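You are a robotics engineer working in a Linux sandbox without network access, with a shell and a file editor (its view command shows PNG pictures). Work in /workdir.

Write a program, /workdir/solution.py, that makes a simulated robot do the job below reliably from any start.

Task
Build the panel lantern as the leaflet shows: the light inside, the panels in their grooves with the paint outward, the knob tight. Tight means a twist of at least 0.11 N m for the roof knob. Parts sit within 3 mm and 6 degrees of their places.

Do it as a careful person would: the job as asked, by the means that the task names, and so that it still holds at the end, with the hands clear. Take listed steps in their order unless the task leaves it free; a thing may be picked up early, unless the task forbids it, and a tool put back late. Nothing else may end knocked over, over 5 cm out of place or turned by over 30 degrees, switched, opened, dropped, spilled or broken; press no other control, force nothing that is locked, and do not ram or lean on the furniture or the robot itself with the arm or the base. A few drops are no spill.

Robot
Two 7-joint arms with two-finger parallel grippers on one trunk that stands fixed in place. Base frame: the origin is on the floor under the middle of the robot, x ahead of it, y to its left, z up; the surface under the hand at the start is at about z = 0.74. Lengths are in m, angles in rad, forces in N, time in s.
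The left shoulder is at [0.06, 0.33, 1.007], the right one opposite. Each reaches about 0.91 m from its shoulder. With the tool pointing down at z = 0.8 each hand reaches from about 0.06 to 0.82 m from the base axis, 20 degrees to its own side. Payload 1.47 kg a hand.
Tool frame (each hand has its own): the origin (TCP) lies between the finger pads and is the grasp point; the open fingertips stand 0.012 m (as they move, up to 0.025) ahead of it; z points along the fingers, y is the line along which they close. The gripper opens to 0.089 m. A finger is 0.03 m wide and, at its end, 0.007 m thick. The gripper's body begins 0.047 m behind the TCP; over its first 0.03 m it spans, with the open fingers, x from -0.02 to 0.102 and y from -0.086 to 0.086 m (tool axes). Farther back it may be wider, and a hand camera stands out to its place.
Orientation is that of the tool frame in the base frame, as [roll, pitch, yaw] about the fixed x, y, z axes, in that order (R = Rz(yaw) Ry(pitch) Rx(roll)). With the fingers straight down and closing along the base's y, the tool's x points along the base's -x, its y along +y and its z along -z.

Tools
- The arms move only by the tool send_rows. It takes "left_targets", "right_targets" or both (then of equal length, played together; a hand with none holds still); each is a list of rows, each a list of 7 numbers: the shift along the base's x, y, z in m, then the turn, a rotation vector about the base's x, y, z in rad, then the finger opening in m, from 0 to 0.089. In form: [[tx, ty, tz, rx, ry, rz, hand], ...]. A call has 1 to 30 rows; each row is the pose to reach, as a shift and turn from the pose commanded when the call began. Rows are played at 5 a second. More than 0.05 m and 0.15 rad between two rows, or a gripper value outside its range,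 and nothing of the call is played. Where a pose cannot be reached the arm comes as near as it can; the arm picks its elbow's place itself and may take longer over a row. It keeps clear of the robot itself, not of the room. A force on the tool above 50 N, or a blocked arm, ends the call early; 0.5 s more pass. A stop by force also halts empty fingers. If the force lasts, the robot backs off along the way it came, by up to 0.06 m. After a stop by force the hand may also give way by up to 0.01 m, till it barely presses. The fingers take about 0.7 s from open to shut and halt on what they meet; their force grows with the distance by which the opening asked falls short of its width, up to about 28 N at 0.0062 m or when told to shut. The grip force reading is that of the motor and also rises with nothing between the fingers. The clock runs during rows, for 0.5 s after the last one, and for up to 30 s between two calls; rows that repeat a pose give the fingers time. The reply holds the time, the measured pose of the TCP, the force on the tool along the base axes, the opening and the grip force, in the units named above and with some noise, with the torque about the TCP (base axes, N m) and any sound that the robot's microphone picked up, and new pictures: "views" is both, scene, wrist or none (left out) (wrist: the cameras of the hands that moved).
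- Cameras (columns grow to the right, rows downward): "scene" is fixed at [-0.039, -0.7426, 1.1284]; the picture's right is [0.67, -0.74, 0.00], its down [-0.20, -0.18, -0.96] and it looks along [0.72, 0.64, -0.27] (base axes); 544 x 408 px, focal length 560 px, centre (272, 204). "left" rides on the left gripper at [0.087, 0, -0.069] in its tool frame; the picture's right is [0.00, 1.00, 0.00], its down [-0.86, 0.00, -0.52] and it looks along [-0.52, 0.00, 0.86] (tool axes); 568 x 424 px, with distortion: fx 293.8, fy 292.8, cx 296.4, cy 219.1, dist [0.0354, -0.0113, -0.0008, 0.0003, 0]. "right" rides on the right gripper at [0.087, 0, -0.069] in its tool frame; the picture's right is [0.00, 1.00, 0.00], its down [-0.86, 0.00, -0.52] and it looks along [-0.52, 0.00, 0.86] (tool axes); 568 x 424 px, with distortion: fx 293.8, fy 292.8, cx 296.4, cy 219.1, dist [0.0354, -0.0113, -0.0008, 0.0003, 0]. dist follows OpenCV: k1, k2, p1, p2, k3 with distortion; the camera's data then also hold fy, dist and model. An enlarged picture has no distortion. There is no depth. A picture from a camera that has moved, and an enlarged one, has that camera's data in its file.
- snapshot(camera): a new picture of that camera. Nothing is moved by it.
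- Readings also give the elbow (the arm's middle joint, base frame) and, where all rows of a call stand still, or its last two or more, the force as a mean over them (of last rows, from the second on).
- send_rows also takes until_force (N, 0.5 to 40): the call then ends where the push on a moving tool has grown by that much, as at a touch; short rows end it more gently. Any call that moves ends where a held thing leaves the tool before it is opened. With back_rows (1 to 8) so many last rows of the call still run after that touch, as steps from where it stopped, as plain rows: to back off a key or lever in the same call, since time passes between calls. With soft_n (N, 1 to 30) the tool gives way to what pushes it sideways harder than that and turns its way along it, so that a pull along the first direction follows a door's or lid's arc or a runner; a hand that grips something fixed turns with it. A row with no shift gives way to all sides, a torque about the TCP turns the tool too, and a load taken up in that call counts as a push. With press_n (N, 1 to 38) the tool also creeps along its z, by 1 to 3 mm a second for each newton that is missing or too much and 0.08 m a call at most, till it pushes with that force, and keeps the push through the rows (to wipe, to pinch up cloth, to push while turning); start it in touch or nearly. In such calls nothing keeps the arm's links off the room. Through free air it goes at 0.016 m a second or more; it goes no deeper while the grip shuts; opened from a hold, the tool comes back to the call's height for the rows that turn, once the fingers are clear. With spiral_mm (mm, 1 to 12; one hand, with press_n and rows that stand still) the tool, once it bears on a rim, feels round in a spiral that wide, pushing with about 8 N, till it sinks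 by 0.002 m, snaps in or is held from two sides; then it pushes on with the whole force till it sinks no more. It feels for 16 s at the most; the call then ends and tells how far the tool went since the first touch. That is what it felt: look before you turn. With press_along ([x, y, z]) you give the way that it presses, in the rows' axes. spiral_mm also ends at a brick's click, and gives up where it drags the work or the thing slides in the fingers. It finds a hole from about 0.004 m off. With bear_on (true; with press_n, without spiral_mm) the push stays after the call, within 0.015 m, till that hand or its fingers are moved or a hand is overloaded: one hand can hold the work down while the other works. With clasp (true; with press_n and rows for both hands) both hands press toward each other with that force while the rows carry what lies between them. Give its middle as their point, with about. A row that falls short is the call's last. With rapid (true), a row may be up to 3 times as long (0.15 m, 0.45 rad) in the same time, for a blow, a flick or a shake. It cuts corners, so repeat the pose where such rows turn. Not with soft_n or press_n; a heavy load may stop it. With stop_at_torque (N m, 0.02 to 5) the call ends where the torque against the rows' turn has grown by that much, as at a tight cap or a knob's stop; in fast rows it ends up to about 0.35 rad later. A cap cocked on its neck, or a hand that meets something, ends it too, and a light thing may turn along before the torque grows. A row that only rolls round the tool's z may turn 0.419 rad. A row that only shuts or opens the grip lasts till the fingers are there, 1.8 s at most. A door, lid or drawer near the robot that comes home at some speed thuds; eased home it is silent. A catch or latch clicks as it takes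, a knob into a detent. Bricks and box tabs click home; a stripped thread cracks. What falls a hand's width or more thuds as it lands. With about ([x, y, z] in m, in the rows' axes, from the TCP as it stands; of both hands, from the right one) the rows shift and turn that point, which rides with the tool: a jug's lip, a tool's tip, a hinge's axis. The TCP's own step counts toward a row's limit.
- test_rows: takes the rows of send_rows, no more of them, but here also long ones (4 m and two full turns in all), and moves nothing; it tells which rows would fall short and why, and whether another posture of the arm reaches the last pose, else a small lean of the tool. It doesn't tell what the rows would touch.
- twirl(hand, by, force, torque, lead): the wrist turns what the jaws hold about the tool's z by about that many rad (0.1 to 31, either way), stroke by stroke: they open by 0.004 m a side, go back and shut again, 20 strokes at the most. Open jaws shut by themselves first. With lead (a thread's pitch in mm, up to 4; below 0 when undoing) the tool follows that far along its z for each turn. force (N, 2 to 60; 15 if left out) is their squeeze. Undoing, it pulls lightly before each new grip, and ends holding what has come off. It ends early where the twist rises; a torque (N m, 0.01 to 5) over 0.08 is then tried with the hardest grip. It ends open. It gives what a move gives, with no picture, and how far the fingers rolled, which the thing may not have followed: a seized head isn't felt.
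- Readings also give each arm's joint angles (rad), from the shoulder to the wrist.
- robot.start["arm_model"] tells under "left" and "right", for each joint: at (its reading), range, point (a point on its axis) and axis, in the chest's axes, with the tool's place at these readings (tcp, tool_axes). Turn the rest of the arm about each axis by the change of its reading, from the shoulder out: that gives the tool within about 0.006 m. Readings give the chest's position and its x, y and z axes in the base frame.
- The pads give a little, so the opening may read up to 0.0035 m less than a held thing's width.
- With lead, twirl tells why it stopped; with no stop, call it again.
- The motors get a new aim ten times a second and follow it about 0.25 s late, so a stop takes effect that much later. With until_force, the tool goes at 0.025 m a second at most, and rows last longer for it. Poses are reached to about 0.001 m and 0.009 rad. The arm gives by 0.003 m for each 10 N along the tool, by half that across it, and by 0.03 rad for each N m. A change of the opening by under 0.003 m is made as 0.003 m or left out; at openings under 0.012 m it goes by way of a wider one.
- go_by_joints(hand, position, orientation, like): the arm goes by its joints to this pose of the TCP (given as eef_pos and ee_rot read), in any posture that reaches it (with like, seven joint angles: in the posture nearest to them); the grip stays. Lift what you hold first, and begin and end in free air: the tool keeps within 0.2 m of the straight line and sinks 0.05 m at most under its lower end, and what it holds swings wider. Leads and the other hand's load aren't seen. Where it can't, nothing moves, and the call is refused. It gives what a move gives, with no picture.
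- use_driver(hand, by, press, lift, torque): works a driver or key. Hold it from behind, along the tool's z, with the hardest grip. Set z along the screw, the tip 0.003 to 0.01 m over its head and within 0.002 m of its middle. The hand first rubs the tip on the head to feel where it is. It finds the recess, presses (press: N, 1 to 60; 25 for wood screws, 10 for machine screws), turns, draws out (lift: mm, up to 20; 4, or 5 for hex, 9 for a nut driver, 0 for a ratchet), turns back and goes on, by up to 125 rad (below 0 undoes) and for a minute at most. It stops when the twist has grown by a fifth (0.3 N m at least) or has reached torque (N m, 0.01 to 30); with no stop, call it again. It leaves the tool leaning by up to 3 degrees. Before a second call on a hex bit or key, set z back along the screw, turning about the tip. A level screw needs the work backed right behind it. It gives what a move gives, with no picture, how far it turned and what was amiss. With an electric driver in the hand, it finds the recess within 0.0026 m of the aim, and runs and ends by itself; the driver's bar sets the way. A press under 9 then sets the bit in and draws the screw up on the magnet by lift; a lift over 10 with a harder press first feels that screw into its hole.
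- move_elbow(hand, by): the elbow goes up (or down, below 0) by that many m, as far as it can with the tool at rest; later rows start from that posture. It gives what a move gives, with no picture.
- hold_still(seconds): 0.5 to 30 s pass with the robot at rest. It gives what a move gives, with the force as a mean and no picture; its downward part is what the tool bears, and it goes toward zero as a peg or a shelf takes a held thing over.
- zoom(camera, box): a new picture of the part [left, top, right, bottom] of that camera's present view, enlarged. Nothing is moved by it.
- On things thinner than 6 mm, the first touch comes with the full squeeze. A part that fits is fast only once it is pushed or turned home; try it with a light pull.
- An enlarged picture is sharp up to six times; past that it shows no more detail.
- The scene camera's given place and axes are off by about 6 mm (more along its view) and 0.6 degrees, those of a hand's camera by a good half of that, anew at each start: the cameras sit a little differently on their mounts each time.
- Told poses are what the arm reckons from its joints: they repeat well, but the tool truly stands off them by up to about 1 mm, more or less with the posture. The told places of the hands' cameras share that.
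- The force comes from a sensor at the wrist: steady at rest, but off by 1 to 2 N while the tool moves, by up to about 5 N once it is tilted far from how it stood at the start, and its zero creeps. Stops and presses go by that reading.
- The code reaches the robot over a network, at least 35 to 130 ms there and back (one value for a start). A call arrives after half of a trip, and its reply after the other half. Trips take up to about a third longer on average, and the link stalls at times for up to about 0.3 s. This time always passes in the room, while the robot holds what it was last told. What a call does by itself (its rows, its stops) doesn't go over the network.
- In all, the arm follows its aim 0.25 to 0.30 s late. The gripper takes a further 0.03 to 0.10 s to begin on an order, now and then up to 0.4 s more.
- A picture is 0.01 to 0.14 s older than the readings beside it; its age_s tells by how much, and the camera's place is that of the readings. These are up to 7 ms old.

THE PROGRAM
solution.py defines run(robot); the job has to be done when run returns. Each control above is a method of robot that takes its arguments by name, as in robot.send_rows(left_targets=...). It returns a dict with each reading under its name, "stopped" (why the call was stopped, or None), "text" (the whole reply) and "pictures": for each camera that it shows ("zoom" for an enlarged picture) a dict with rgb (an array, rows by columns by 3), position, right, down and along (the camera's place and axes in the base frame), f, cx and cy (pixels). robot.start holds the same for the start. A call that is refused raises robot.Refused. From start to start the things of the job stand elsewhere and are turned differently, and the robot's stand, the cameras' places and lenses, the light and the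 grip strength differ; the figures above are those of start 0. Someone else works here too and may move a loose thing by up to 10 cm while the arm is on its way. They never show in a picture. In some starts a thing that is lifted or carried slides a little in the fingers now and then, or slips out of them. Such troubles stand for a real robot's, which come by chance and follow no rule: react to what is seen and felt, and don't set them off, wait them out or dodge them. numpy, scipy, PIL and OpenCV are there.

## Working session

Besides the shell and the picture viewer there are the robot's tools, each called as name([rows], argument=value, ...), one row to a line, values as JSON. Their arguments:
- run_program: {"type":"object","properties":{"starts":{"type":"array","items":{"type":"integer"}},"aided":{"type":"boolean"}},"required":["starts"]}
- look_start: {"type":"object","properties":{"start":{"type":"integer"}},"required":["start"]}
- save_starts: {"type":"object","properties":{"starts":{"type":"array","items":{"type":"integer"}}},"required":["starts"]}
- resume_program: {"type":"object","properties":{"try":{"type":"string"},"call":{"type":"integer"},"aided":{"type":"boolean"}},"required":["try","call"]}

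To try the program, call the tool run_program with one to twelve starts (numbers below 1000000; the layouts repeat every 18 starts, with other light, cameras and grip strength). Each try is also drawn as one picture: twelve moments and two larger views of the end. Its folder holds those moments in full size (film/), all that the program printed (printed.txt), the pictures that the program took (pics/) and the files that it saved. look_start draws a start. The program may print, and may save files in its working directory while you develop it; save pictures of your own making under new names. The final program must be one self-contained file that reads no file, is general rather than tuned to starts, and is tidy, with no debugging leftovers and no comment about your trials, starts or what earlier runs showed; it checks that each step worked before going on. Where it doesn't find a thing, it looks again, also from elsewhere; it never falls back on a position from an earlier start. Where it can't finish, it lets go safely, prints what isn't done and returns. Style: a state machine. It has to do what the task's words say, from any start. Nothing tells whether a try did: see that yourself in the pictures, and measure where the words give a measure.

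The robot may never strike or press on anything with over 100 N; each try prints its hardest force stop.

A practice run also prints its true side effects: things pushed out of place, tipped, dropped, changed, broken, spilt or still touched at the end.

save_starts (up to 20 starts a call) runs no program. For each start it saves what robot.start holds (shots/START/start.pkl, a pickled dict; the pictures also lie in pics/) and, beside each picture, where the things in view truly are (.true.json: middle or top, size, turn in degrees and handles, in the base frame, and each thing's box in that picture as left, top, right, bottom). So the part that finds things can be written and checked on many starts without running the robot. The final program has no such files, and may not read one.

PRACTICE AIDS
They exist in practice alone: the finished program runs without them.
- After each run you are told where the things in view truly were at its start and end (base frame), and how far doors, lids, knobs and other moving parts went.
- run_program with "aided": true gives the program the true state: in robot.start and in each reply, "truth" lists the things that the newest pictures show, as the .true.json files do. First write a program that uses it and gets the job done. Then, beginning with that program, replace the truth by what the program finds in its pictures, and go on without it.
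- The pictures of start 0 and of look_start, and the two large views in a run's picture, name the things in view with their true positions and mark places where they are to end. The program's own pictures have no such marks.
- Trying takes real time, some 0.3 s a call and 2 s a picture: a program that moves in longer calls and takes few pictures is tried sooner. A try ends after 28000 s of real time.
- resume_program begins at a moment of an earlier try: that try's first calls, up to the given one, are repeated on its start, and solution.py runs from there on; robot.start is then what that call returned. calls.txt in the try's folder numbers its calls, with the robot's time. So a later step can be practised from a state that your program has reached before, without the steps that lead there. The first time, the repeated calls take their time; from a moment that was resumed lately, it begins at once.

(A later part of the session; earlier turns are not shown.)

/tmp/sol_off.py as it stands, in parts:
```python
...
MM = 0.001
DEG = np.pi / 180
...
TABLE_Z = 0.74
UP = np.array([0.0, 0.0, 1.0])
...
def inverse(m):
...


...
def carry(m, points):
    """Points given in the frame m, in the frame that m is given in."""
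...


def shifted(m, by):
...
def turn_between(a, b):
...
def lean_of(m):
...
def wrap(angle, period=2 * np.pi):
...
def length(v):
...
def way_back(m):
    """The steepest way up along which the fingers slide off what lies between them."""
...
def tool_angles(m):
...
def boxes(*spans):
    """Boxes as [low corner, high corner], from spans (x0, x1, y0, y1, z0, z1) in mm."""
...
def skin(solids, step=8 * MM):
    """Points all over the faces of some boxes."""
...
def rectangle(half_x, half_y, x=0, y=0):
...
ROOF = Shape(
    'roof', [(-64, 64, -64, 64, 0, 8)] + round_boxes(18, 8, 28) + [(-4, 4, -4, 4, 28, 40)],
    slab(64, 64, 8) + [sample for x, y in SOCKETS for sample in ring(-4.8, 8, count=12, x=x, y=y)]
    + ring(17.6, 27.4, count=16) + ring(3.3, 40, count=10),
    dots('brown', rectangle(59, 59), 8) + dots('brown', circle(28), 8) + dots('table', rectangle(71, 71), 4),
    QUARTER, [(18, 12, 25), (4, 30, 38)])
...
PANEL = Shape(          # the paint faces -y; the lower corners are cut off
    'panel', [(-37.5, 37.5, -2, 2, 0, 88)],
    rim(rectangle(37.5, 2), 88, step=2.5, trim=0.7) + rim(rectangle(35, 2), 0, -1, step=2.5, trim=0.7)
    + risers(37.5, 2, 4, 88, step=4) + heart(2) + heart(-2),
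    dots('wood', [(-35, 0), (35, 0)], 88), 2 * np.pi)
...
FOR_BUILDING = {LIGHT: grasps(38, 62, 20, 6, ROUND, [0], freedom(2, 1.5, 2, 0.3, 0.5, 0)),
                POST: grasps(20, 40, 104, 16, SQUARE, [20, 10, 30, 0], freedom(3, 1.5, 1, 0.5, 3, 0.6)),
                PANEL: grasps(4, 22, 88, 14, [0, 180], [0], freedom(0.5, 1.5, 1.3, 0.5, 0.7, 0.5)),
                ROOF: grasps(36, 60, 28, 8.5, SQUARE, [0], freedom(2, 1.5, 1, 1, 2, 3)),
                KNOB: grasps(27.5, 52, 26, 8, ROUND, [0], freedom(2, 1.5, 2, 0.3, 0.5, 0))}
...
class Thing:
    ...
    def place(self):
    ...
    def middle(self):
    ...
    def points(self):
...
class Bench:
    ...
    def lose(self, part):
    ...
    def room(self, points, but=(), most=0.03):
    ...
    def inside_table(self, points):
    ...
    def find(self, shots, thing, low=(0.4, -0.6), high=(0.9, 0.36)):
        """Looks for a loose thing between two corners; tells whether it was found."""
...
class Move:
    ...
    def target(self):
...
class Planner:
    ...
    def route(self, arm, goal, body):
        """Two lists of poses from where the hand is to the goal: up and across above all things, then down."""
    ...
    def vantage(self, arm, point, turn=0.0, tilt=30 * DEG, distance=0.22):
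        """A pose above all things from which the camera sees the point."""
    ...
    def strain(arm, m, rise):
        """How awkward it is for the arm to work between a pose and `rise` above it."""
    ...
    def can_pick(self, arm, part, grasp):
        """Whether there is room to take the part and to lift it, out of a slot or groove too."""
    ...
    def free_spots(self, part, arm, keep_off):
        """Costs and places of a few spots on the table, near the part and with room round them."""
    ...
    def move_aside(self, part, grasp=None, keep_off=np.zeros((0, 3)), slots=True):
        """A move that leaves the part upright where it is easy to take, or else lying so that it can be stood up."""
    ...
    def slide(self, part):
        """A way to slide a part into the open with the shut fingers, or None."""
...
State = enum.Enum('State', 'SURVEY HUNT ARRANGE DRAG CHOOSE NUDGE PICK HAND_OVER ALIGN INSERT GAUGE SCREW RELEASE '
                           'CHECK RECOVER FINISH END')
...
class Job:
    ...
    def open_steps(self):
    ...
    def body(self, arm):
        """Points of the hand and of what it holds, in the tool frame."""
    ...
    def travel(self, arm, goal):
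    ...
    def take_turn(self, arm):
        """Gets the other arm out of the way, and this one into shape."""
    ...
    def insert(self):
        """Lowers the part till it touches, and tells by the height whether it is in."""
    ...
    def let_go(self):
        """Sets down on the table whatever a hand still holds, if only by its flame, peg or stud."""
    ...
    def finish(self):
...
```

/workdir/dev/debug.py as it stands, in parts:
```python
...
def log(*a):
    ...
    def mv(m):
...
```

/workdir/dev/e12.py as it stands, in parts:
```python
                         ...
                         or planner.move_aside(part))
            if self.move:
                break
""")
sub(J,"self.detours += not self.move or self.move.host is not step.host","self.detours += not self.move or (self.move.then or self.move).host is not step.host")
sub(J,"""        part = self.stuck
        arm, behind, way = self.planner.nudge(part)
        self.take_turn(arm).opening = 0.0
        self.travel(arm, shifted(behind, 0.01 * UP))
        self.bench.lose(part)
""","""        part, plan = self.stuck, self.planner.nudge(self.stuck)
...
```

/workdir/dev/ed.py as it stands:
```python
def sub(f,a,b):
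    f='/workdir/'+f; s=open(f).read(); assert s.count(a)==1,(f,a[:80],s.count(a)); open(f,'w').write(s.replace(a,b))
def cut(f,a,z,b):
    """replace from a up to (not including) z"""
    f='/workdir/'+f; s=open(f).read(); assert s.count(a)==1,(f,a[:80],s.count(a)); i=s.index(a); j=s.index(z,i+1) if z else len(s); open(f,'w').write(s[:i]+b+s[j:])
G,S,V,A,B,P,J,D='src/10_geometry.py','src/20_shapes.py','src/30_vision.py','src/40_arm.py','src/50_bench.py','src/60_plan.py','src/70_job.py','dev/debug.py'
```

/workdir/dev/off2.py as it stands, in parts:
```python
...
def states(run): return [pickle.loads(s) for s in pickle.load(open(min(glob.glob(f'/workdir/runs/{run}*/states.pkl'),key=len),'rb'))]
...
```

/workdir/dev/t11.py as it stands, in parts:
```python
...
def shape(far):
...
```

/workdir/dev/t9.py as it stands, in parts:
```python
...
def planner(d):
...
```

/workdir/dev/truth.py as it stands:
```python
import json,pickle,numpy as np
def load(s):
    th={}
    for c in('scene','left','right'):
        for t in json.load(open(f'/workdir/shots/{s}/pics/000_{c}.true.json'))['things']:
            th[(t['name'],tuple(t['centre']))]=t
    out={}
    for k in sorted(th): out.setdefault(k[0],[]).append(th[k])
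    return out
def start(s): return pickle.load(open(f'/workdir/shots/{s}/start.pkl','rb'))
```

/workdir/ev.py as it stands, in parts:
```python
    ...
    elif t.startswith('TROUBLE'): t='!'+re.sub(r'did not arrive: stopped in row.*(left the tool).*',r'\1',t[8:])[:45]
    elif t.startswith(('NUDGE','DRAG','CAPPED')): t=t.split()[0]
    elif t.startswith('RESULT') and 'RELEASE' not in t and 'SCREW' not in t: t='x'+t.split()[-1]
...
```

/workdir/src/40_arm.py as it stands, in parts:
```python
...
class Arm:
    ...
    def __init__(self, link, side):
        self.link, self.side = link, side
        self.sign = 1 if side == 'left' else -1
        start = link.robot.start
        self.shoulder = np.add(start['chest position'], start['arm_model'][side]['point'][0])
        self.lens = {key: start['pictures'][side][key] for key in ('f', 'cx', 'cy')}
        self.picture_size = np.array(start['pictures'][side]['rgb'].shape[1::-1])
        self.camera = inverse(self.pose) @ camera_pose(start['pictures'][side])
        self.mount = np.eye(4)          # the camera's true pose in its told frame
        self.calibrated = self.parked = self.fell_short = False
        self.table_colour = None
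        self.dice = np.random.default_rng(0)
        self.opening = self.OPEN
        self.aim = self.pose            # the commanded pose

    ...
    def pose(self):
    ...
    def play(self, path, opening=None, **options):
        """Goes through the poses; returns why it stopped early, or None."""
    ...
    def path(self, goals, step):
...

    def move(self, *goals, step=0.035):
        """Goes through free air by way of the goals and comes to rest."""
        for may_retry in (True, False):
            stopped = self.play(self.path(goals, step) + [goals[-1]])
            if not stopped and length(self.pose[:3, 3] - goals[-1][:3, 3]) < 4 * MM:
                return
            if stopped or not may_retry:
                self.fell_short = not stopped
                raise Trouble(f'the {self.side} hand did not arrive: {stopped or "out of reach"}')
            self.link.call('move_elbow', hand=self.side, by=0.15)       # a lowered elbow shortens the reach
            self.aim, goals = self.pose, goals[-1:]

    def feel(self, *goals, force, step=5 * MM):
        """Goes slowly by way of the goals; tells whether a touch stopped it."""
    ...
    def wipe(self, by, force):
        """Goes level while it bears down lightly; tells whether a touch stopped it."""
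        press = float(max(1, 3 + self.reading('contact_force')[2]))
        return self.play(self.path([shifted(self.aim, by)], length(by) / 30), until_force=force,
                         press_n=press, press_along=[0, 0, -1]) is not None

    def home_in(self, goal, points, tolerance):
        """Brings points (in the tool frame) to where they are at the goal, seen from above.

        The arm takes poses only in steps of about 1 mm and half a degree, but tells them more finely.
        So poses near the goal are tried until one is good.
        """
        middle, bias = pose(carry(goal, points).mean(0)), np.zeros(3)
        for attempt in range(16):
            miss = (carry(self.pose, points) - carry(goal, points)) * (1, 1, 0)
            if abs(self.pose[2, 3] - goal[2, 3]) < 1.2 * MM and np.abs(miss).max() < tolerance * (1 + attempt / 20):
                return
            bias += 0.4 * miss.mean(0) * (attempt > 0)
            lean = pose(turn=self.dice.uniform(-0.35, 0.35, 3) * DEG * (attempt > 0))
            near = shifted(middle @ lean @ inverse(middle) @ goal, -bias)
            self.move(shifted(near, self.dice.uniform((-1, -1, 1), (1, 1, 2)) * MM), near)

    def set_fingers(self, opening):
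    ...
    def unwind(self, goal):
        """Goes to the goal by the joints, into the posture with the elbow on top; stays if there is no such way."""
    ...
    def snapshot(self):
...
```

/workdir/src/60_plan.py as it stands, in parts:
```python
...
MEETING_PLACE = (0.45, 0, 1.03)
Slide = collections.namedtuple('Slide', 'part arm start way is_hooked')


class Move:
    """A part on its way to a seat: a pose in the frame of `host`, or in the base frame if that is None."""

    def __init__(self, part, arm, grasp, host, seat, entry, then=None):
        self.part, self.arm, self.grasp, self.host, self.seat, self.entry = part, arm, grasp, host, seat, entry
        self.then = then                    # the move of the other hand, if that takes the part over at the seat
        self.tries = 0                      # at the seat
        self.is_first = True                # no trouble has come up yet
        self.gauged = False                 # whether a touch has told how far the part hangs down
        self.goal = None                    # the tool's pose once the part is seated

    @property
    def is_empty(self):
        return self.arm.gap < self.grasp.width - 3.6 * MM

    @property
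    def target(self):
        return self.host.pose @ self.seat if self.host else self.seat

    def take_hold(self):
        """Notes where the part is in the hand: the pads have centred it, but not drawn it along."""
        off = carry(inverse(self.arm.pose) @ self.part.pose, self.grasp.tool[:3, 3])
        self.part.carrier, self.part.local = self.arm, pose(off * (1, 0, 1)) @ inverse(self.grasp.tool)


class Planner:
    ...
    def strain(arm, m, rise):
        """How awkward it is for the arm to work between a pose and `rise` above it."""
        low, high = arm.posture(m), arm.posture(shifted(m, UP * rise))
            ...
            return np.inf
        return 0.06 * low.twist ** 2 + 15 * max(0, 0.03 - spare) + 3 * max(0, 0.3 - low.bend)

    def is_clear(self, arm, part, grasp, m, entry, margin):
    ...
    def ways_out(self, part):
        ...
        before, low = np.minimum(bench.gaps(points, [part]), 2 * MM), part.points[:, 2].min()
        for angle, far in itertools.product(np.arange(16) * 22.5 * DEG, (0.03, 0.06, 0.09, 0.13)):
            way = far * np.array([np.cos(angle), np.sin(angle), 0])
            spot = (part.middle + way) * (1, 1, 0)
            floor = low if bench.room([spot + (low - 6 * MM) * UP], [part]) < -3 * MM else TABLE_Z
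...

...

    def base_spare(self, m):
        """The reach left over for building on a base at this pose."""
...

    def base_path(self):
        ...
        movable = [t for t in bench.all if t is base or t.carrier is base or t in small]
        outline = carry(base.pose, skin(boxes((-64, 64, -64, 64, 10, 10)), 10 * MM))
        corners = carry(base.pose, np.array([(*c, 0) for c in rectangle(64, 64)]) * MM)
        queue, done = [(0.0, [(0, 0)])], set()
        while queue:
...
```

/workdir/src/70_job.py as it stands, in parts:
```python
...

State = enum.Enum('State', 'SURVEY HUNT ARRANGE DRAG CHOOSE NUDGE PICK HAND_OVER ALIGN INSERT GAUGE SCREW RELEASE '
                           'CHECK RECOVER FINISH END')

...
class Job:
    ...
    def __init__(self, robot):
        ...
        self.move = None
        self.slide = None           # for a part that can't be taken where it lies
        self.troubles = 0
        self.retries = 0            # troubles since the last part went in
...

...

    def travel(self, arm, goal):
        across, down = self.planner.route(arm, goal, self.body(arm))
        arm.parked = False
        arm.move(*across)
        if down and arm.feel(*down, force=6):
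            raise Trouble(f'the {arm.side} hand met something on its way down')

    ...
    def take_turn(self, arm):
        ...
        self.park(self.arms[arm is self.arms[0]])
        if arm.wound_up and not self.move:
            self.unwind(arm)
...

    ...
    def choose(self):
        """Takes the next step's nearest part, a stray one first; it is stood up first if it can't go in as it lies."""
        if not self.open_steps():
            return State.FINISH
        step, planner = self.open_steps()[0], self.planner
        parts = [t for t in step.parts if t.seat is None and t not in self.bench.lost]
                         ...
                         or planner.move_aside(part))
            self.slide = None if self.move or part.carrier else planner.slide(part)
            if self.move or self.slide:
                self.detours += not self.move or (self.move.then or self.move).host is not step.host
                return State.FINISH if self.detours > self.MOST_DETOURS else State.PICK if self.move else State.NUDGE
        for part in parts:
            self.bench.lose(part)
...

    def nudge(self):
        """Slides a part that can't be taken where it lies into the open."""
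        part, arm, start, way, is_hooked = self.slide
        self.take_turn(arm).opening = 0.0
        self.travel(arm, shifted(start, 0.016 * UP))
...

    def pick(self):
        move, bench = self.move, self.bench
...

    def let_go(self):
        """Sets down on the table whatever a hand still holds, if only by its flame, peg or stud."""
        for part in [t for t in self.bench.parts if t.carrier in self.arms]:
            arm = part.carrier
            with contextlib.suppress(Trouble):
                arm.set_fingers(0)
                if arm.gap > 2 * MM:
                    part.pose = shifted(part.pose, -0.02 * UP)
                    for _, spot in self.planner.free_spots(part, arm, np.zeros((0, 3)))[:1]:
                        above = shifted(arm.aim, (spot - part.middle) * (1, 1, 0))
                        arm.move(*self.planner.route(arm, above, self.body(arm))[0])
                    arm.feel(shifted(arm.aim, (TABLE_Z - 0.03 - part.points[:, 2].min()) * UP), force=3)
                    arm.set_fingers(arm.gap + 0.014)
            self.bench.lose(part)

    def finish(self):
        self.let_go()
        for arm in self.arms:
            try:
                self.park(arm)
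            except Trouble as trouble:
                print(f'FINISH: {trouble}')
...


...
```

```bash
cd /workdir && python3 ev.py 033_start117; python3 lg.py 033_start117 373 388 'zoom|fit |PAINT' | cut -c1-150
```

```text
375 NUDGE; 410 L 0.86/0.79 mid 511 90 742 lean 90 T -0.1 0.4 -0.4 y-180 t90; 412 panel lean 90 to hand right then base w 75 ov 26
373 CHOOSE panel 3 
374 send l 11  at 481.5 82.9 964.4 -30.8 29.9 -0.0 F [ 0.3 -0.4 -0.4] Tz 0.02 gap 88.8 
375 NUDGE panel 3 
376 send l 12  at 379.6 419.9 1079.5 -0.4 30.1 -0.2 F [ 0.2 -0.5  0.5] Tz 0.04 gap 88.8 
377 send r 23  at 528.8 58.3 918.9 151.1 -36.8 -0.1 F [ 1.5 -0.8  0.9] Tz -0.01 gap 0.0 
378 send r 2  at 534.8 79.3 912.0 157.9 -40.1 -0.2 F [ 1.1 -0.9  0.9] Tz 0.03 gap 0.0 
379 send r 25 u6 at 534.8 79.4 788.5 157.9 -40.1 -0.2 F [ 1.3 -1.1  1. ] Tz 0.04 gap 0.0 
380 send r 20 u3 at 534.5 79.1 774.3 157.9 -40.1 -0.2 F [ 0.8 -0.9  0.7] Tz 0.05 gap 0.0 STOP row 17 (right hand): the force on the tool changed by as
381 send r 2  at 534.3 79.6 774.6 157.9 -40.1 -0.2 F [ 1.2 -0.9  0.8] Tz 0.03 gap 0.0 
382 send r 30 u8 press_n=3.8 press_a=[0, 0, -1] at 505.9 91.2 768.5 157.8 -40.3 -0.3 F [ 3.3 -1.8  5. ] Tz 0.04 gap 0.0 
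382 right joints allow a turn about the tool's z of: [5.236, -2.094]
383 send r 30 u8 press_n=8.0 press_a=[0, 0, -1] at 494.1 97.0 768.5 157.7 -40.5 -0.2 F [ 1.3 -1.1  2.3] Tz 0.02 gap 0.0 STOP row 15 (right hand): the 
383 right joints allow a turn about the tool's z of: [5.236, -2.094] ; stopped in row 15 (right hand): the force on the tool changed by as much as was
384 send r 2  at 499.5 94.8 770.6 157.7 -40.4 -0.2 F [ 1.3 -0.5  0.7] Tz -0.01 gap 0.0 
384 SURVEY panel 3 
385 send r 28  at 510.2 -235.6 1101.8 6.5 27.2 -0.1 F [ 1.1 -1.1  0.8] Tz 0.07 gap 0.0 
386 send r 2  at 510.6 -250.4 1110.1 -0.2 30.0 -0.2 F [ 1.2 -0.9  0.6] Tz 0.05 gap 0.0 
388 send l 11  at 509.8 129.2 1109.0 -0.4 30.0 -0.1 F [ 0.3 -0.3 -0.1] Tz 0.03 gap 88.8 
```

```bash
cd /workdir && cat > dev/e17.py <<'E'
import sys; sys.path.insert(0,'dev')
from ed import *
cut(A,"        press = float(max(1, 3","    def home_in(","""        path = self.path([shifted(self.aim, by)], length(by) / 30)
        return self.play(path, until_force=force, press_n=4, press_along=[0, 0, -1]) is not None

""")
E
python3 dev/e17.py; cat > dev/t17.py <<'E'
from t9 import *
import sys
for run,call,kind in (('032_start114',464,'knob'),('032_start116',468,'knob'),('032_start116',424,'knob'),('032_start109',314,'post'),('032_start108',448,'panel'),('028_start6',319,'panel')):
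    d=[s for s in states(run) if s['call']<=call and s['state']=='CHOOSE'][-1]; b,P=planner(d)
    for part in [p for p in b.parts if p.shape.name==kind and p.seat is None and p not in b.lost and p.carrier is None]:
        t=time.time(); mv=P.move_aside(part); sl=None if mv else P.slide(part)
        print(run,d['call'],part.middle.round(3),'lean %d'%np.degrees(lean_of(part.pose)), mv and (mv.arm.side,mv.target[:3,3].round(3),'lean %d axis %d'%(np.degrees(lean_of(mv.target)),np.degrees(np.arctan2(mv.target[1,2],mv.target[0,2])))), sl and (sl.arm.side,np.degrees(tool_angles(sl.start)).round(),(sl.way*1000).round(),sl.is_hooked),'%.0fs'%(time.time()-t))
E
cd dev; python3 t17.py
```

```text
032_start114 464 [ 0.694 -0.014  0.756] lean 179 None None 41s
032_start116 468 [ 0.681 -0.376  0.754] lean 90 ('right', array([ 0.677, -0.393,  0.754]), 'lean 89 axis 75') None 0s
032_start116 424 [ 0.702 -0.332  0.753] lean 72 ('right', array([ 0.681, -0.393,  0.754]), 'lean 89 axis 95') None 1s
032_start109 312 [ 0.739 -0.246  0.807] lean 8 None None 59s
032_start109 312 [ 0.694 -0.251  0.797] lean 146 ('right', array([ 0.644, -0.231,  0.777]), 'lean 105 axis 114') None 1s
032_start108 442 [ 0.596 -0.024  0.791] lean 56 None None 1s
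028_start6 319 [0.609 0.094 0.756] lean 73 ('right', array([ 0.44 , -0.158,  0.742]), 'lean 89 axis 24') None 2s
```

```bash
cd /workdir && cat > dev/e18.py <<'E'
import sys; sys.path.insert(0,'dev')
from ed import *
sub(P,"""Slide = collections.namedtuple('Slide', 'part arm start way is_hooked')
""","""BASE_OUTLINE = skin(boxes((-64, 64, -64, 64, 10, 10)), 10 * MM)
BASE_CORNERS = np.array([(*corner, 0) for corner in rectangle(64, 64)]) * MM
Slide = collections.namedtuple('Slide', 'part arm start way is_hooked')
Pull = collections.namedtuple('Pull', 'part arm start way opening')
""")
sub(P,"""        outline = carry(base.pose, skin(boxes((-64, 64, -64, 64, 10, 10)), 10 * MM))
        corners = carry(base.pose, np.array([(*c, 0) for c in rectangle(64, 64)]) * MM)
""","""        outline, corners = carry(base.pose, BASE_OUTLINE), carry(base.pose, BASE_CORNERS)
""")
sub(P,"""        for angle, far in itertools.product(np.arange(16) * 22.5 * DEG, (0.03, 0.06, 0.09, 0.13)):
            way = far * np.array([np.cos(angle), np.sin(angle), 0])
            spot =""","""        for way, far in level_shifts(0.03, 0.06, 0.09, 0.13):
            spot =""")
sub(P,"""class Move:
""","""def level_shifts(*lengths):
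    return [(far * np.array([np.cos(angle), np.sin(angle), 0]), far) for angle in np.arange(16) * 22.5 * DEG for far in lengths]


class Move:
""")
sub(P,"    def base_spare(self, m):",'''    def pull(self, part):
        """A way to draw the lantern away from a part beside it, by something that is built in; or None."""
        bench, base, ways = self.bench, self.bench.base, []
        built = [t for t in bench.parts[::-1] if t.seat is not None]
        away = (base.place - part.middle) * (1, 1, 0)
        for way, far in level_shifts(0.03, 0.05, 0.07) if 0.06 < length(away) < 0.16 else ():
            gain, stops = length(away + way) - length(away), [shifted(base.pose, share * way) for share in np.linspace(0.3, 1, 6)]
            if (gain > 0.02 and self.base_spare(stops[-1]) > -0.004 and bench.inside_table(carry(stops[-1], BASE_CORNERS)) > 0.003
                    and all(bench.room(carry(m, BASE_OUTLINE), built + [base]) > 2 * MM for m in stops)):
                ways.append((0.5 * far - gain, way))
        for _, way in sorted(ways, key=lambda option: option[0])[:1]:
            holds = [(sum(self.strain(arm, shifted(t.pose @ grasp.tool, by), 0.03) for by in (0 * way, way)) + grasp.cost, t, arm, grasp)
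                     for t in built if t.shape is not PANEL for arm in self.arms for grasp in FOR_BUILDING[t.shape]]
            for cost, handle, arm, grasp in sorted(holds, key=lambda hold: hold[0]):
                if cost < np.inf and self.can_pick(arm, handle, grasp):
                    return Pull(part, arm, handle.pose @ grasp.tool, way, grasp.opening)
        return None

    def base_spare(self, m):''')
sub(J,"""'SURVEY HUNT ARRANGE DRAG CHOOSE NUDGE PICK HAND_OVER ALIGN INSERT GAUGE SCREW RELEASE '
                           'CHECK RECOVER FINISH END')""","""'SURVEY HUNT ARRANGE DRAG CHOOSE NUDGE PULL PICK HAND_OVER ALIGN INSERT GAUGE SCREW '
                           'RELEASE CHECK RECOVER FINISH END')""")
sub(J,"        self.slide = None           # for a part that can't be taken where it lies\n","        self.remedy = None          # a Slide or a Pull, for a part that can't be taken where it lies\n")
sub(J,"""            self.slide = None if self.move or part.carrier else planner.slide(part)
            if self.move or self.slide:
                self.detours += not self.move or (self.move.then or self.move).host is not step.host
                return State.FINISH if self.detours > self.MOST_DETOURS else State.PICK if self.move else State.NUDGE
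""","""            if self.move:
                self.detours += (self.move.then or self.move).host is not step.host
                return State.PICK
            for plan, state in np.roll([(planner.slide, State.NUDGE), (planner.pull, State.PULL)], self.detours, axis=0):
                self.remedy = not part.carrier and plan(part)
                if self.remedy:
                    self.detours += 1
                    return state
""")
sub(J,"""        if not self.open_steps():
            return State.FINISH
        step, planner""","""        if not self.open_steps() or self.detours > self.MOST_DETOURS:
            return State.FINISH
        step, planner""")
sub(J,"= self.slide\n","= self.remedy\n")
sub(J,"    def pick(self):",'''    def pull(self):
        """Draws the lantern away from a part that can't be taken beside it."""
        part, arm, start, way, opening = self.remedy
        self.take_turn(arm).opening = opening
        self.travel(arm, start)
        self.bench.lose(part)
        arm.set_fingers(0)
        arm.feel(shifted(arm.aim, way), force=10)
        self.bench.base.pose = shifted(self.bench.base.pose, (arm.aim - start)[:3, 3] * (1, 1, 0))
        arm.set_fingers(opening)
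        arm.move(shifted(arm.aim, 0.03 * way_back(start)), step=0.012)
        return State.SURVEY

    def pick(self):''')
E
python3 dev/e18.py; python3 build.py dev 032_start114 464 CHOOSE; cat > dev/t18.py <<'E'
from t9 import *
for run,call in (('028_start13',274),('028_start14',245),('028_start14',403),('028_start15',695),('028_start6',319),('028_start8',1023),('028_start9',448),('032_start117',373),('032_start114',464)):
    d=[s for s in states(run) if s['call']==call and s['state']=='CHOOSE'][0]; b,P=planner(d)
    for part in [p for p in b.parts if p.carrier is None and p not in b.lost and lean_of(p.pose)>10*DEG]:
        t=time.time(); r=P.pull(part)
        print(run,call,part.middle.round(3),b.base.place[:2].round(3),r and (r.arm.side,r.start[:3,3].round(3),np.degrees(tool_angles(r.start)).round(),(r.way*1000).round()),'%.1fs'%(time.time()-t))
E
cd dev; python3 t18.py; sed -n '/^def way_back/,/^$/p' ../src/*.py
```

```text
['CHOOSE']
028_start13 274 [ 0.668 -0.042  0.753] [ 0.555 -0.07 ] ('right', array([ 0.591, -0.117,  0.844]), array([-5., 20., -0.]), array([-19., -46.,   0.])) 0.1s
028_start14 245 [0.527 0.092 0.754] [ 0.508 -0.018] ('left', array([0.552, 0.02 , 0.843]), array([-6., 21.,  0.]), array([ -0., -30.,   0.])) 0.1s
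028_start14 403 [0.506 0.115 0.741] [ 0.507 -0.018] ('left', array([0.552, 0.02 , 0.845]), array([-7., 20.,  0.]), array([ -0., -70.,   0.])) 0.1s
028_start15 695 [0.541 0.049 0.764] [ 0.553 -0.071] ('right', array([ 0.587, -0.12 ,  0.843]), array([-8., 20., -0.]), array([-27., -65.,   0.])) 0.1s
028_start6 319 [0.609 0.094 0.756] [ 0.589 -0.019] ('left', array([0.635, 0.017, 0.844]), array([-8., 20., -0.]), array([-27., -65.,   0.])) 0.1s
028_start8 1023 [0.711 0.042 0.754] [ 0.609 -0.008] ('right', array([ 0.663, -0.032,  0.844]), array([25., 20.,  0.]), array([-65., -27.,   0.])) 0.1s
028_start9 448 [0.686 0.079 0.754] [ 0.608 -0.011] ('right', array([ 0.659, -0.041,  0.844]), array([16., 20., -0.]), array([-49., -49.,   0.])) 0.1s
032_start117 373 [0.544 0.077 0.755] [ 0.61  -0.009] ('right', array([ 0.661, -0.038,  0.844]), array([17., 20., -0.]), array([-19., -46.,   0.])) 0.1s
032_start117 373 [0.726 0.003 0.742] [ 0.61  -0.009] ('right', array([ 0.661, -0.038,  0.844]), array([17., 20., -0.]), array([-49., -49.,   0.])) 0.1s
032_start114 464 [ 0.694 -0.014  0.756] [ 0.587 -0.022] ('left', array([ 0.587, -0.022,  0.886]), array([-9., -0.,  0.]), array([-70.,   0.,   0.])) 0.1s
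def way_back(m):
    """The steepest way up along which the fingers slide off what lies between them."""
    way = UP - m[2, 1] * m[:3, 1]
    return way / length(way)
```

resume_program(try="032_start114", call=464, aided=true)

```text
start 114: the program ran to its end; ended at 1543 s after 353 calls; force stops 0; side effects: lantern knob is still touched; picture: runs/034_start114/film.png
truly, at the start (base frame, m): lantern base middle [0.605, -0.035, 0.751], turned -99.0 degrees; battery tea light middle [0.466, 0.024, 0.758], turned -72.0 degrees; grooved post middle [0.699, -0.201, 0.806], turned -109.0 degrees; grooved post middle [0.679, -0.258, 0.806], turned 71.0 degrees; grooved post middle [0.755, -0.22, 0.806], turned -19.0 degrees; grooved post middle [0.736, -0.277, 0.806], turned 161.0 degrees; poured panel middle [0.527, 0.148, 0.792], turned -72.0 degrees; poured panel middle [0.572, 0.163, 0.792], turned -72.0 degrees; poured panel middle [0.613, 0.176, 0.792], turned -72.0 degrees; poured panel middle [0.657, 0.191, 0.792], turned -72.0 degrees; lantern roof middle [0.546, -0.288, 0.76], turned 62.0 degrees; roof knob middle [0.721, -0.083, 0.754], turned -58.0 degrees; slotted block middle [0.592, 0.169, 0.751], turned -72.0 degrees; post block middle [0.717, -0.239, 0.752], turned -109.0 degrees
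truly, at the end (base frame, m): lantern base middle [0.583, -0.018, 0.751], turned -94.0 degrees; battery tea light middle [0.582, -0.018, 0.774], turned -77.0 degrees; grooved post middle [0.543, 0.028, 0.806], turned -95.0 degrees; grooved post middle [0.629, 0.022, 0.806], turned 175.0 degrees; grooved post middle [0.623, -0.064, 0.806], turned 85.0 degrees; grooved post middle [0.537, -0.058, 0.806], turned -4.0 degrees; poured panel middle [0.587, 0.025, 0.806], turned 175.0 degrees; poured panel middle [0.58, -0.061, 0.806], turned -4.0 degrees; lantern roof middle [0.583, -0.018, 0.872], turned 85.0 degrees; roof knob middle [0.389, 0.421, 1.055], turned -90.0 degrees
ALIGN: the left hand did not arrive: out of reach
ALIGN: the left hand did not arrive: out of reach
ALIGN: the left hand did not arrive: out of reach
ALIGN: the left hand did not arrive: out of reach
ALIGN: the left hand did not arrive: out of reach
ALIGN: the left hand did not arrive: out of reach
ALIGN: the left hand did not arrive: out of reach
ALIGN: the left hand did not arrive: out of reach
ALIGN: the left hand did not arrive: out of reach
ALIGN: the left hand did not arrive: out of reach
Not done: the knob.
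```

```bash
cd /workdir && sed -i "s/t.startswith(('NUDGE','DRAG','CAPPED'))/t.startswith(('NUDGE','DRAG','CAPPED','PULL'))/" ev.py; python3 ev.py 034_start114; python3 lg.py 034_start114 464 480 'zoom|fit |PAINT' | cut -c1-150; echo "Planner.slide=lambda s,p:None" > dev/x8.py; python3 build.py dev 032_start117 373 CHOOSE +dev/x8.py
```

```text
464 PULL; 499 L 0.70/0.76 mid 694 -13 756 lean 180 T -0.2 0.4 -0.9 y-0 t180; 499 PULL; 531 L 0.71/0.77 mid 694 -13 756 lean 180 T -0.3 0.4 -0.6 y-0 t180; 531 PULL; 563 L 0.70/0.77 mid 694 -13 756 lean 180 T -0.2 0.4 -0.7 y-0 t180; 563 PULL; 598 L 0.70/0.78 mid 694 -13 756 lean 180 T -0.3 0.4 -0.6 y0 t180; 598 PULL; 630 L 0.70/0.78 mid 694 -14 756 lean 180 T -0.3 0.6 -0.8 y0 t180; 630 PULL; 665 L 0.71/0.78 mid 694 -13 755 lean 180 T -0.3 0.4 -0.4 y-0 t180; 665 NUDGE; 695 L 0.70/0.77 mid 694 -35 756 lean 180 T 0.0 0.1 -0.9 y-0 t180; 695 PULL; 727 L 0.69/0.78 mid 694 -35 756 lean 180 T -0.0 0.0 -0.8 y0 t180; 727 knob lean 180 to table lean 105 w 28 ov 11; 762 L 0.67/0.77 mid 604 -170 753 lean 73 T 0.6 0.1 -0.3 y0 t73; 762 knob lean 73 to table lean 5 w 28 ov 7; 772 !the left hand did not arrive: out of reach; 776 !the left hand did not arrive: out of reach; 780 !the left hand did not arrive: out of reach; 784 !the left hand did not arrive: out of reach; 788 !the left hand did not arrive: out of reach; 792 !the left hand did not arrive: out of reach; 796 !the left hand did not arrive: out of reach; 800 !the left hand did not arrive: out of reach; 804 !the left hand did not arrive: out of reach; 808 !the left hand did not arrive: out of reach
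464 CHOOSE the knob 
464 PULL the knob 
465 send r 15  at 379.8 -420.7 1080.0 0.1 29.9 -0.1 F [ 0.4 -0.3 -0.4] Tz 0.02 gap 88.9 
466 send l 16  at 586.5 -21.9 929.8 -9.5 -0.3 0.0 F [ 0.  -0.2  0.3] Tz 0.0 gap 59.8 
467 send l 10 u6 at 586.8 -21.6 886.1 -9.4 -0.2 0.0 F [-0.3  0.   0.1] Tz 0.01 gap 59.8 
468 send l 1  at 585.9 -21.9 886.1 -9.4 -0.2 -0.1 F [-0.1  0.  -0.3] Tz 0.01 gap 35.7 
469 send l 14 u10 at 560.5 -21.1 893.0 -9.2 1.3 0.0 F [1.7 0.2 1.4] Tz 0.0 gap 35.7 STOP row 8 (left hand): the force on the tool changed by as much
470 send l 1  at 559.7 -21.0 892.5 -9.2 1.3 0.0 F [-0.3  0.  -0.3] Tz 0.01 gap 59.8 
471 send l 4  at 559.5 -20.9 922.5 -9.2 1.4 0.0 F [-0.3  0.  -0.5] Tz 0.01 gap 59.8 
471 SURVEY the knob 
472 send l 9  at 509.4 130.1 1109.8 -0.0 30.0 -0.0 F [ 0.4  0.2 -0.2] Tz -0.01 gap 59.8 
474 send r 8  at 510.5 -249.8 1109.6 0.1 29.9 -0.0 F [ 0.4 -0.7 -0.2] Tz 0.05 gap 88.9 
475 HUNT the knob 
476 send l 11  at 378.9 419.9 1079.4 0.0 30.0 0.0 F [-0.1  0.1  0. ] Tz 0.0 gap 59.8 
477 send r 10  at 662.4 -30.3 957.1 26.7 29.8 0.1 F [ 0.4 -0.9  0. ] Tz 0.06 gap 88.9 
479 send r 3  at 626.8 -47.4 957.6 26.6 29.9 0.1 F [ 0.6 -0.8 -0.1] Tz 0.07 gap 88.9 
['CHOOSE']
```

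resume_program(try="032_start117", call=373, aided=true)

```text
start 117: the program ran to its end; ended at 1126 s after 200 calls; force stops 0; side effects: none; picture: runs/035_start117/film.png
truly, at the start (base frame, m): lantern base middle [0.629, -0.02, 0.751], turned -168.0 degrees; battery tea light middle [0.479, 0.265, 0.758], turned -89.0 degrees; grooved post middle [0.608, -0.225, 0.806], turned -79.0 degrees; grooved post middle [0.619, -0.284, 0.806], turned 101.0 degrees; grooved post middle [0.667, -0.214, 0.806], turned 11.0 degrees; grooved post middle [0.678, -0.273, 0.806], turned -169.0 degrees; poured panel middle [0.576, 0.14, 0.792], turned -67.0 degrees; poured panel middle [0.62, 0.158, 0.792], turned -67.0 degrees; poured panel middle [0.659, 0.175, 0.792], turned -67.0 degrees; poured panel middle [0.703, 0.193, 0.792], turned -67.0 degrees; lantern roof middle [0.489, -0.316, 0.76], turned 93.0 degrees; roof knob middle [0.663, -0.399, 0.754], turned -88.0 degrees; slotted block middle [0.64, 0.166, 0.751], turned -67.0 degrees
truly, at the end (base frame, m): lantern base middle [0.546, -0.097, 0.751], turned -174.0 degrees; battery tea light middle [0.547, -0.096, 0.774], turned -145.0 degrees; grooved post middle [0.585, -0.05, 0.806], turned -174.0 degrees; grooved post middle [0.499, -0.059, 0.806], turned -85.0 degrees; grooved post middle [0.507, -0.144, 0.806], turned 5.0 degrees; grooved post middle [0.593, -0.136, 0.806], turned 95.0 degrees; poured panel middle [0.542, -0.054, 0.806], turned -174.0 degrees; poured panel middle [0.549, -0.14, 0.806], turned 5.0 degrees; poured panel middle [0.503, -0.101, 0.806], turned -85.0 degrees; poured panel middle [0.589, -0.094, 0.806], turned 95.0 degrees; lantern roof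 middle [0.546, -0.097, 0.872], turned 96.0 degrees; roof knob middle [0.546, -0.097, 0.895], turned -51.0 degrees
The lantern is built.
```

```bash
cd /workdir && python3 ev.py 035_start117; python3 lg.py 035_start117 373 388 'zoom|fit |PAINT' | cut -c1-150
```

```text
375 PULL; 407 L 0.77/0.84 mid 544 77 755 lean 105 T -0.1 -0.1 0.2 y0 t106; 409 PULL; 441 L 0.76/0.83 mid 544 77 755 lean 105 T -0.1 -0.1 0.4 y-180 t106; 443 panel lean 106 to hand left then base w 75 ov 26; 497 panel lean 90 to hand right then base w 75 ov 26; 532 >roof; 552 >knob
373 CHOOSE panel 3 
374 send l 11  at 481.5 83.1 964.4 -30.8 29.9 0.0 F [ 0.3 -0.4 -0.4] Tz 0.02 gap 88.8 
375 PULL panel 3 
376 send l 12  at 379.8 420.0 1079.6 -0.3 30.1 -0.3 F [ 0.5 -0.5  0.1] Tz 0.04 gap 88.8 
377 send r 16  at 660.8 -38.4 909.5 16.8 20.4 -0.7 F [ 1.4 -1.6  1. ] Tz 0.08 gap 40.0 
378 send r 15 u6 at 660.8 -38.3 843.7 16.7 20.4 -0.7 F [ 1.3 -1.1  1.2] Tz 0.06 gap 40.0 
379 send r 1  at 660.9 -38.3 844.0 16.7 20.4 -0.7 F [ 1.4 -1.   0.9] Tz 0.06 gap 20.0 
380 send r 10 u10 at 642.1 -83.7 844.5 16.4 20.5 -0.4 F [1.9 0.8 1.4] Tz -0.07 gap 20.0 
381 send r 1  at 642.2 -84.6 843.7 16.6 20.4 -0.8 F [ 1.4 -1.   1. ] Tz 0.06 gap 40.4 
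382 send r 4  at 642.5 -84.6 874.6 16.6 20.4 -0.7 F [ 1.  -1.3  1. ] Tz 0.07 gap 40.4 
382 SURVEY panel 3 
383 send r 12  at 509.3 -250.0 1109.9 -0.1 30.2 -0.2 F [ 1.3 -1.4  0.9] Tz 0.09 gap 40.4 
385 send l 11  at 510.1 129.8 1108.7 -0.2 30.1 -0.2 F [ 0.2 -0.3  0. ] Tz 0.03 gap 88.8 
386 HUNT panel 3 
387 send r 8  at 379.6 -420.1 1079.2 -0.1 30.1 -0.2 F [ 1.1 -0.9  0.6] Tz 0.05 gap 40.4 
388 send l 7  at 505.1 98.3 929.6 -27.7 25.0 0.1 F [ 0.1 -0.2 -0.1] Tz 0.02 gap 88.8 
```

```bash
cd /workdir && python3 lg.py 034_start114 762 781 'zoom|fit |PAINT' | cut -c1-170; python3 lg.py 034_start114 806 820 'zoom|fit |PAINT' | cut -c1-170; grep -n "joint" dev/debug.py | head
```

```text
762 LOCATE knob merit 0.77 cloud 592 mid 604 -170 753 lean 73 T 0.6 0.1 -0.3 y0 t73
762 HUNT the knob 
762 ARRANGE the knob 
762 CHOOSE the knob 
762 PLAN knob lean 73 to table lean 5 w 28 ov 7
762 PICK the knob left knob try 0
763 send r 14  at 379.2 -420.0 1080.0 -0.2 30.1 -0.1 F [-0.1 -0.4 -0.4] Tz 0.02 gap 88.9 
764 send l 20  at 571.8 -178.6 945.7 -73.6 10.4 28.7 F [ 0.  -0.1  0.3] Tz 0.01 gap 45.8 
765 send l 30 u6 at 572.6 -178.1 810.9 -73.6 10.4 28.8 F [0.2 0.4 0.5] Tz -0.02 gap 45.8 
767 send l 9 u6 at 590.4 -172.0 776.5 -73.8 10.9 28.8 F [ 0.  -0.3  0.9] Tz 0.03 gap 45.5 
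768 send l 1  at 590.2 -172.1 776.3 -73.8 10.9 28.8 F [0.  0.  0.8] Tz 0.01 gap 28.0 
769 send l 4  at 580.2 -175.3 795.2 -73.8 10.9 28.8 F [-0.2 -0.1 -0.1] Tz 0.02 gap 28.0 
769 ALIGN the knob left knob try 0
770 send l 20  at 460.9 -151.5 958.8 -118.9 -42.5 5.7 F [0.3 0.2 0.1] Tz 0.02 gap 28.0 
771 move l 0 by=0.15 at 461.0 -151.6 958.8 -119.0 -42.4 5.8 F [0.3 0.2 0.2] Tz 0.02 gap 28.0 
772 send l 4  at 461.0 -151.6 958.8 -119.0 -42.4 5.8 F [0.3 0.3 0.1] Tz 0.01 gap 28.0 
772 TROUBLE the left hand did not arrive: out of reach
772 RECOVER the knob left knob try 0
773 send l 1  at 460.9 -151.6 958.8 -118.9 -42.4 5.7 F [0.2 0.1 0.1] Tz 0.01 gap 28.0 
773 ALIGN the knob left knob try 0
774 send l 4  at 461.0 -151.6 958.8 -119.0 -42.4 5.8 F [0.3 0.2 0.1] Tz 0.01 gap 28.0 
775 move l 0 by=0.15 at 461.0 -151.6 958.8 -118.9 -42.4 5.7 F [0.1 0.2 0.1] Tz 0.0 gap 28.0 
776 send l 4  at 461.0 -151.6 958.8 -118.9 -42.4 5.7 F [0.3 0.2 0.2] Tz 0.01 gap 28.0 
776 TROUBLE the left hand did not arrive: out of reach
776 RECOVER the knob left knob try 0
777 send l 1  at 460.9 -151.6 958.8 -119.0 -42.4 5.8 F [0.2 0.1 0. ] Tz 0.02 gap 28.0 
777 ALIGN the knob left knob try 0
778 send l 4  at 461.0 -151.6 958.8 -119.0 -42.4 5.8 F [0.3 0.2 0. ] Tz 0.02 gap 28.0 
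779 move l 0 by=0.15 at 460.9 -151.6 958.8 -119.0 -42.4 5.8 F [0.1 0.1 0.1] Tz 0.0 gap 28.0 
780 send l 4  at 460.9 -151.6 958.8 -118.9 -42.4 5.7 F [0.4 0.3 0.2] Tz 0.02 gap 28.0 
780 TROUBLE the left hand did not arrive: out of reach
780 RECOVER the knob left knob try 0
781 send l 1  at 460.9 -151.6 958.8 -119.0 -42.4 5.8 F [0.2 0.2 0. ] Tz 0.01 gap 28.0 
781 ALIGN the knob left knob try 0
806 send l 4  at 461.0 -151.6 958.8 -119.0 -42.4 5.8 F [0.2 0.  0. ] Tz 0.02 gap 28.0 
807 move l 0 by=0.15 at 460.9 -151.6 958.8 -118.9 -42.4 5.7 F [0.1 0.2 0.2] Tz 0.0 gap 28.0 
808 send l 4  at 460.9 -151.6 958.8 -119.0 -42.4 5.8 F [0.1 0.1 0.2] Tz 0.0 gap 28.0 
808 TROUBLE the left hand did not arrive: out of reach
808 RECOVER the knob left knob try 0
809 send l 1  at 461.0 -151.6 958.8 -119.0 -42.4 5.8 F [0.2 0.  0.1] Tz 0.02 gap 28.0 
809 FINISH the knob left knob try 0
810 send l 1  at 461.0 -151.6 958.8 -119.0 -42.4 5.8 F [0.2 0.  0.1] Tz 0.02 gap 28.0 
811 send l 3  at 460.0 -151.7 962.9 -119.0 -42.4 5.8 F [ 0.1 -0.4 -0.3] Tz 0.04 gap 28.0 
812 move l 0 by=0.15 at 460.3 -151.5 962.9 -118.9 -42.4 5.7 F [ 0.2 -0.4 -0.2] Tz 0.05 gap 28.0 
813 send l 2  at 460.3 -151.5 962.8 -119.0 -42.4 5.8 F [ 0.1 -0.4 -0.4] Tz 0.04 gap 28.0 
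814 send l 9  at 290.1 53.3 1087.1 -118.9 -42.4 5.7 F [-0.1 -0.3  0. ] Tz 0.01 gap 28.0 
815 go_b l 0  at 290.4 53.2 1086.9 -50.5 10.1 -0.1 F [-0.5 -0.5 -0.3] Tz 0.02 gap 28.0 
816 send l 2  at 290.4 53.4 1086.9 -50.0 10.1 -0.1 F [-0.3 -0.1  0. ] Tz 0.01 gap 28.0 
817 send l 12  at 379.5 420.5 1080.4 0.2 29.9 0.2 F [ 0.  -0.3  0. ] Tz 0.02 gap 28.0 
817 END real 2114 cpu 372
17:        a=_J[0].arms[side=='right']; m=a.pose; q=a.reading('joint angles')
```

```bash
cd /workdir && cat > dev/e19.py <<'E'
import sys; sys.path.insert(0,'dev')
from ed import *
sub(A,"def move(self, *goals, step=0.035):","def move(self, *goals, step=0.035, within=4 * MM):")
sub(A,"length(self.pose[:3, 3] - goals[-1][:3, 3]) < 4 * MM:","length(self.pose[:3, 3] - goals[-1][:3, 3]) < within:")
sub(A,"""                self.fell_short = not stopped
""","""                self.fell_short = not stopped
                self.shortfalls += [goals[-1]] * self.fell_short
""")
sub(A,"""        self.table_colour = None
""","""        self.shortfalls = []            # poses that it did not reach
        self.table_colour = None
""")
sub(P,"""        return 0.06 * low.twist ** 2 + 15 * max(0, 0.03 - spare) + 3 * max(0, 0.3 - low.bend)
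""","""        failures = sum(length((m - other)[:2, 3]) < 0.04 and length(turn_between(m, other)) < 0.3 for other in arm.shortfalls)
        return 0.06 * low.twist ** 2 + 15 * max(0, 0.03 - spare) + 3 * max(0, 0.3 - low.bend) + 3 * failures
""")
sub(J,"""    def travel(self, arm, goal):
        across, down = self.planner.route(arm, goal, self.body(arm))
        arm.parked = False
        arm.move(*across)
""","""    def cross_over(self, arm, goal):
        \"\"\"Goes above all things till it is over the goal; returns the rest of the way.\"\"\"
        across, down = self.planner.route(arm, goal, self.body(arm))
        arm.parked = False
        arm.move(*across, within=0.015)
        return down

    def travel(self, arm, goal):
        down = self.cross_over(arm, goal)
""")
sub(J,"""            arm.parked = False
            arm.move(*self.planner.route(arm, hover, self.body(arm))[0])
""","""            self.cross_over(arm, hover)
""")
sub(J,"        if arm.wound_up and not self.move:","        if arm.fell_short or arm.wound_up and not self.move:")
cut(J,"    def let_go(self):","    def finish(self):",'''    def let_go(self):
        """Sets down on the table whatever a hand still holds, if only by its flame, peg or stud."""
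        for part in [t for t in self.bench.parts if t.carrier in self.arms]:
            for _ in range(3):
                with contextlib.suppress(Trouble):
                    self.set_down(part.carrier, part)
                    break
            self.bench.lose(part)

    def set_down(self, arm, part):
        arm.set_fingers(0)
        if arm.gap > 2 * MM:
            if arm.fell_short:
                self.unwind(arm)
            part.pose = shifted(part.pose, -0.02 * UP)
            for _, spot in self.planner.free_spots(part, arm, np.zeros((0, 3)))[:1]:
                self.cross_over(arm, shifted(arm.aim, (spot - part.middle) * (1, 1, 0)))
            arm.feel(shifted(arm.aim, (TABLE_Z - 0.03 - part.points[:, 2].min()) * UP), force=3)
            arm.set_fingers(arm.gap + 0.014)

''')
E
python3 dev/e19.py; grep -n "arms'\|shortfalls\|vars(" dev/debug.py dev/off2.py | cut -c1-220
cat > dev/x9.py <<'E'
def _exp(self):
    b=self.bench; arm=self.take_turn(self.arms[0]); roof=b.roof
    def truth():
        arm.snapshot()
    for name,heading,rock,lift in (('along',81,0,0),('along up',81,0,2),('along rock',81,-4,0),('along rock+',81,4,0),('across rock',-9,-5,0),('across rock+',-9,5,0)):
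        self.travel(arm,self.planner.vantage(arm,b.base.place+0.1*UP)); ok=b.find([arm.snapshot()],b.base,b.base.place[:2]-.06,b.base.place[:2]+.06)
        log('EXP base',ok,(b.base.place*1000).round(1),name)
        g=min(FOR_BUILDING[ROOF],key=lambda g:abs(wrap(tool_angles(roof.pose@g.tool)[0]-heading*DEG))); start=roof.pose@g.tool
        arm.opening=g.opening; self.travel(arm,start); arm.set_fingers(0)
        c=pose(carry(roof.pose,(0,0,0))); m=shifted(c@pose(turn=(0,rock*DEG,0))@inverse(c)@arm.aim,lift*MM*UP)
        arm.feel(m,shifted(m,(-.025,0,0)),force=20,step=2*MM)
        arm.set_fingers(g.opening); arm.move(shifted(arm.aim,0.03*UP),step=.012)
    self.travel(arm,self.planner.vantage(arm,b.base.place+0.1*UP)); ok=b.find([arm.snapshot()],b.base,b.base.place[:2]-.06,b.base.place[:2]+.06)
    log('EXP base',ok,(b.base.place*1000).round(1))
    return State.END
Job.choose=_exp
E
python3 build.py dev 032_start114 464 CHOOSE +dev/x9.py
```

```text
dev/debug.py:72:    mv=lambda m:m and dict(vars(m),part=ix(m.part),arm=ix(m.arm),host=ix(m.host),grasp=tuple(m.grasp),then=mv(m.then))
dev/debug.py:74:        arms=[{k:v for k,v in vars(a).items() if k!='link'} for a in j.arms],
dev/debug.py:85:    for a,v in zip(j.arms,d['arms']):
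dev/debug.py:86:        vars(a).update(v)
dev/debug.py:91:        vars(r).update({k:v for k,v in m.items() if k not in('part','arm','host','grasp','then')}); return r
dev/off2.py:6:    for v in d['arms']:
dev/off2.py:7:        a=FakeArm(v['aim']); vars(a).update(v); arms.append(a)
['CHOOSE']
```

resume_program(try="032_start114", call=464, aided=true)

```text
start 114: the program ran to its end; ended at 1145 s after 188 calls; force stops 0; side effects: none; picture: runs/036_start114/film.png
truly, at the start (base frame, m): lantern base middle [0.605, -0.035, 0.751], turned -99.0 degrees; battery tea light middle [0.466, 0.024, 0.758], turned -72.0 degrees; grooved post middle [0.699, -0.201, 0.806], turned -109.0 degrees; grooved post middle [0.679, -0.258, 0.806], turned 71.0 degrees; grooved post middle [0.755, -0.22, 0.806], turned -19.0 degrees; grooved post middle [0.736, -0.277, 0.806], turned 161.0 degrees; poured panel middle [0.527, 0.148, 0.792], turned -72.0 degrees; poured panel middle [0.572, 0.163, 0.792], turned -72.0 degrees; poured panel middle [0.613, 0.176, 0.792], turned -72.0 degrees; poured panel middle [0.657, 0.191, 0.792], turned -72.0 degrees; lantern roof middle [0.546, -0.288, 0.76], turned 62.0 degrees; roof knob middle [0.721, -0.083, 0.754], turned -58.0 degrees; slotted block middle [0.592, 0.169, 0.751], turned -72.0 degrees; post block middle [0.717, -0.239, 0.752], turned -109.0 degrees
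truly, at the end (base frame, m): lantern base middle [0.556, -0.02, 0.751], turned -98.0 degrees; battery tea light middle [0.557, -0.021, 0.774], turned -81.0 degrees; grooved post middle [0.516, 0.028, 0.806], turned -98.0 degrees; grooved post middle [0.605, 0.017, 0.806], turned 172.0 degrees; grooved post middle [0.594, -0.069, 0.806], turned 82.0 degrees; grooved post middle [0.504, -0.057, 0.806], turned -8.0 degrees; poured panel middle [0.51, -0.014, 0.806], turned -98.0 degrees; poured panel middle [0.549, -0.063, 0.806], turned -8.0 degrees; lantern roof middle [0.546, -0.02, 0.878], turned 82.0 degrees; roof knob middle [0.694, -0.013, 0.754], turned 61.0 degrees
CHOOSE: the left hand met something on its way down
CHOOSE: the left hand met something on its way down
CHOOSE: the left hand met something on its way down
CHOOSE: the left hand met something on its way down
CHOOSE: the left hand met something on its way down
CHOOSE: the left hand met something on its way down
CHOOSE: the left hand met something on its way down
CHOOSE: the left hand met something on its way down
CHOOSE: the left hand met something on its way down
CHOOSE: the left hand met something on its way down
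Not done: the knob.
```

```bash
cd /workdir && grep "EXP\| u20\|TROUBLE" runs/036_start114/log.txt | cut -c1-150
```

```text
467  805.3 EXP base True [587.4 -22.  740.2] along
475  824.5 EXP base True [572.6 -21.6 740.1] along up
483  843.9 EXP base True [558.3 -21.6 739.9] along rock
493  866.5 EXP base False [558.3 -21.6 739.9] along rock+
510  895.5 EXP base False [555.7 -22.4 740.7] along
527  924.9 EXP base False [555.4 -22.2 740.9] along
544  954.0 EXP base False [555.9 -21.8 740.9] along
561  983.0 EXP base False [555.5 -22.2 741.1] along
578 1012.6 EXP base False [555.5 -22.2 740.8] along
595 1041.5 EXP base False [556.  -22.3 740.6] along
612 1070.4 EXP base False [555.6 -22.3 740.9] along
629 1099.8 EXP base False [555.7 -22.4 740.9] along
649 1133.8 EXP base False [555.9 -22.1 740.8] along
```

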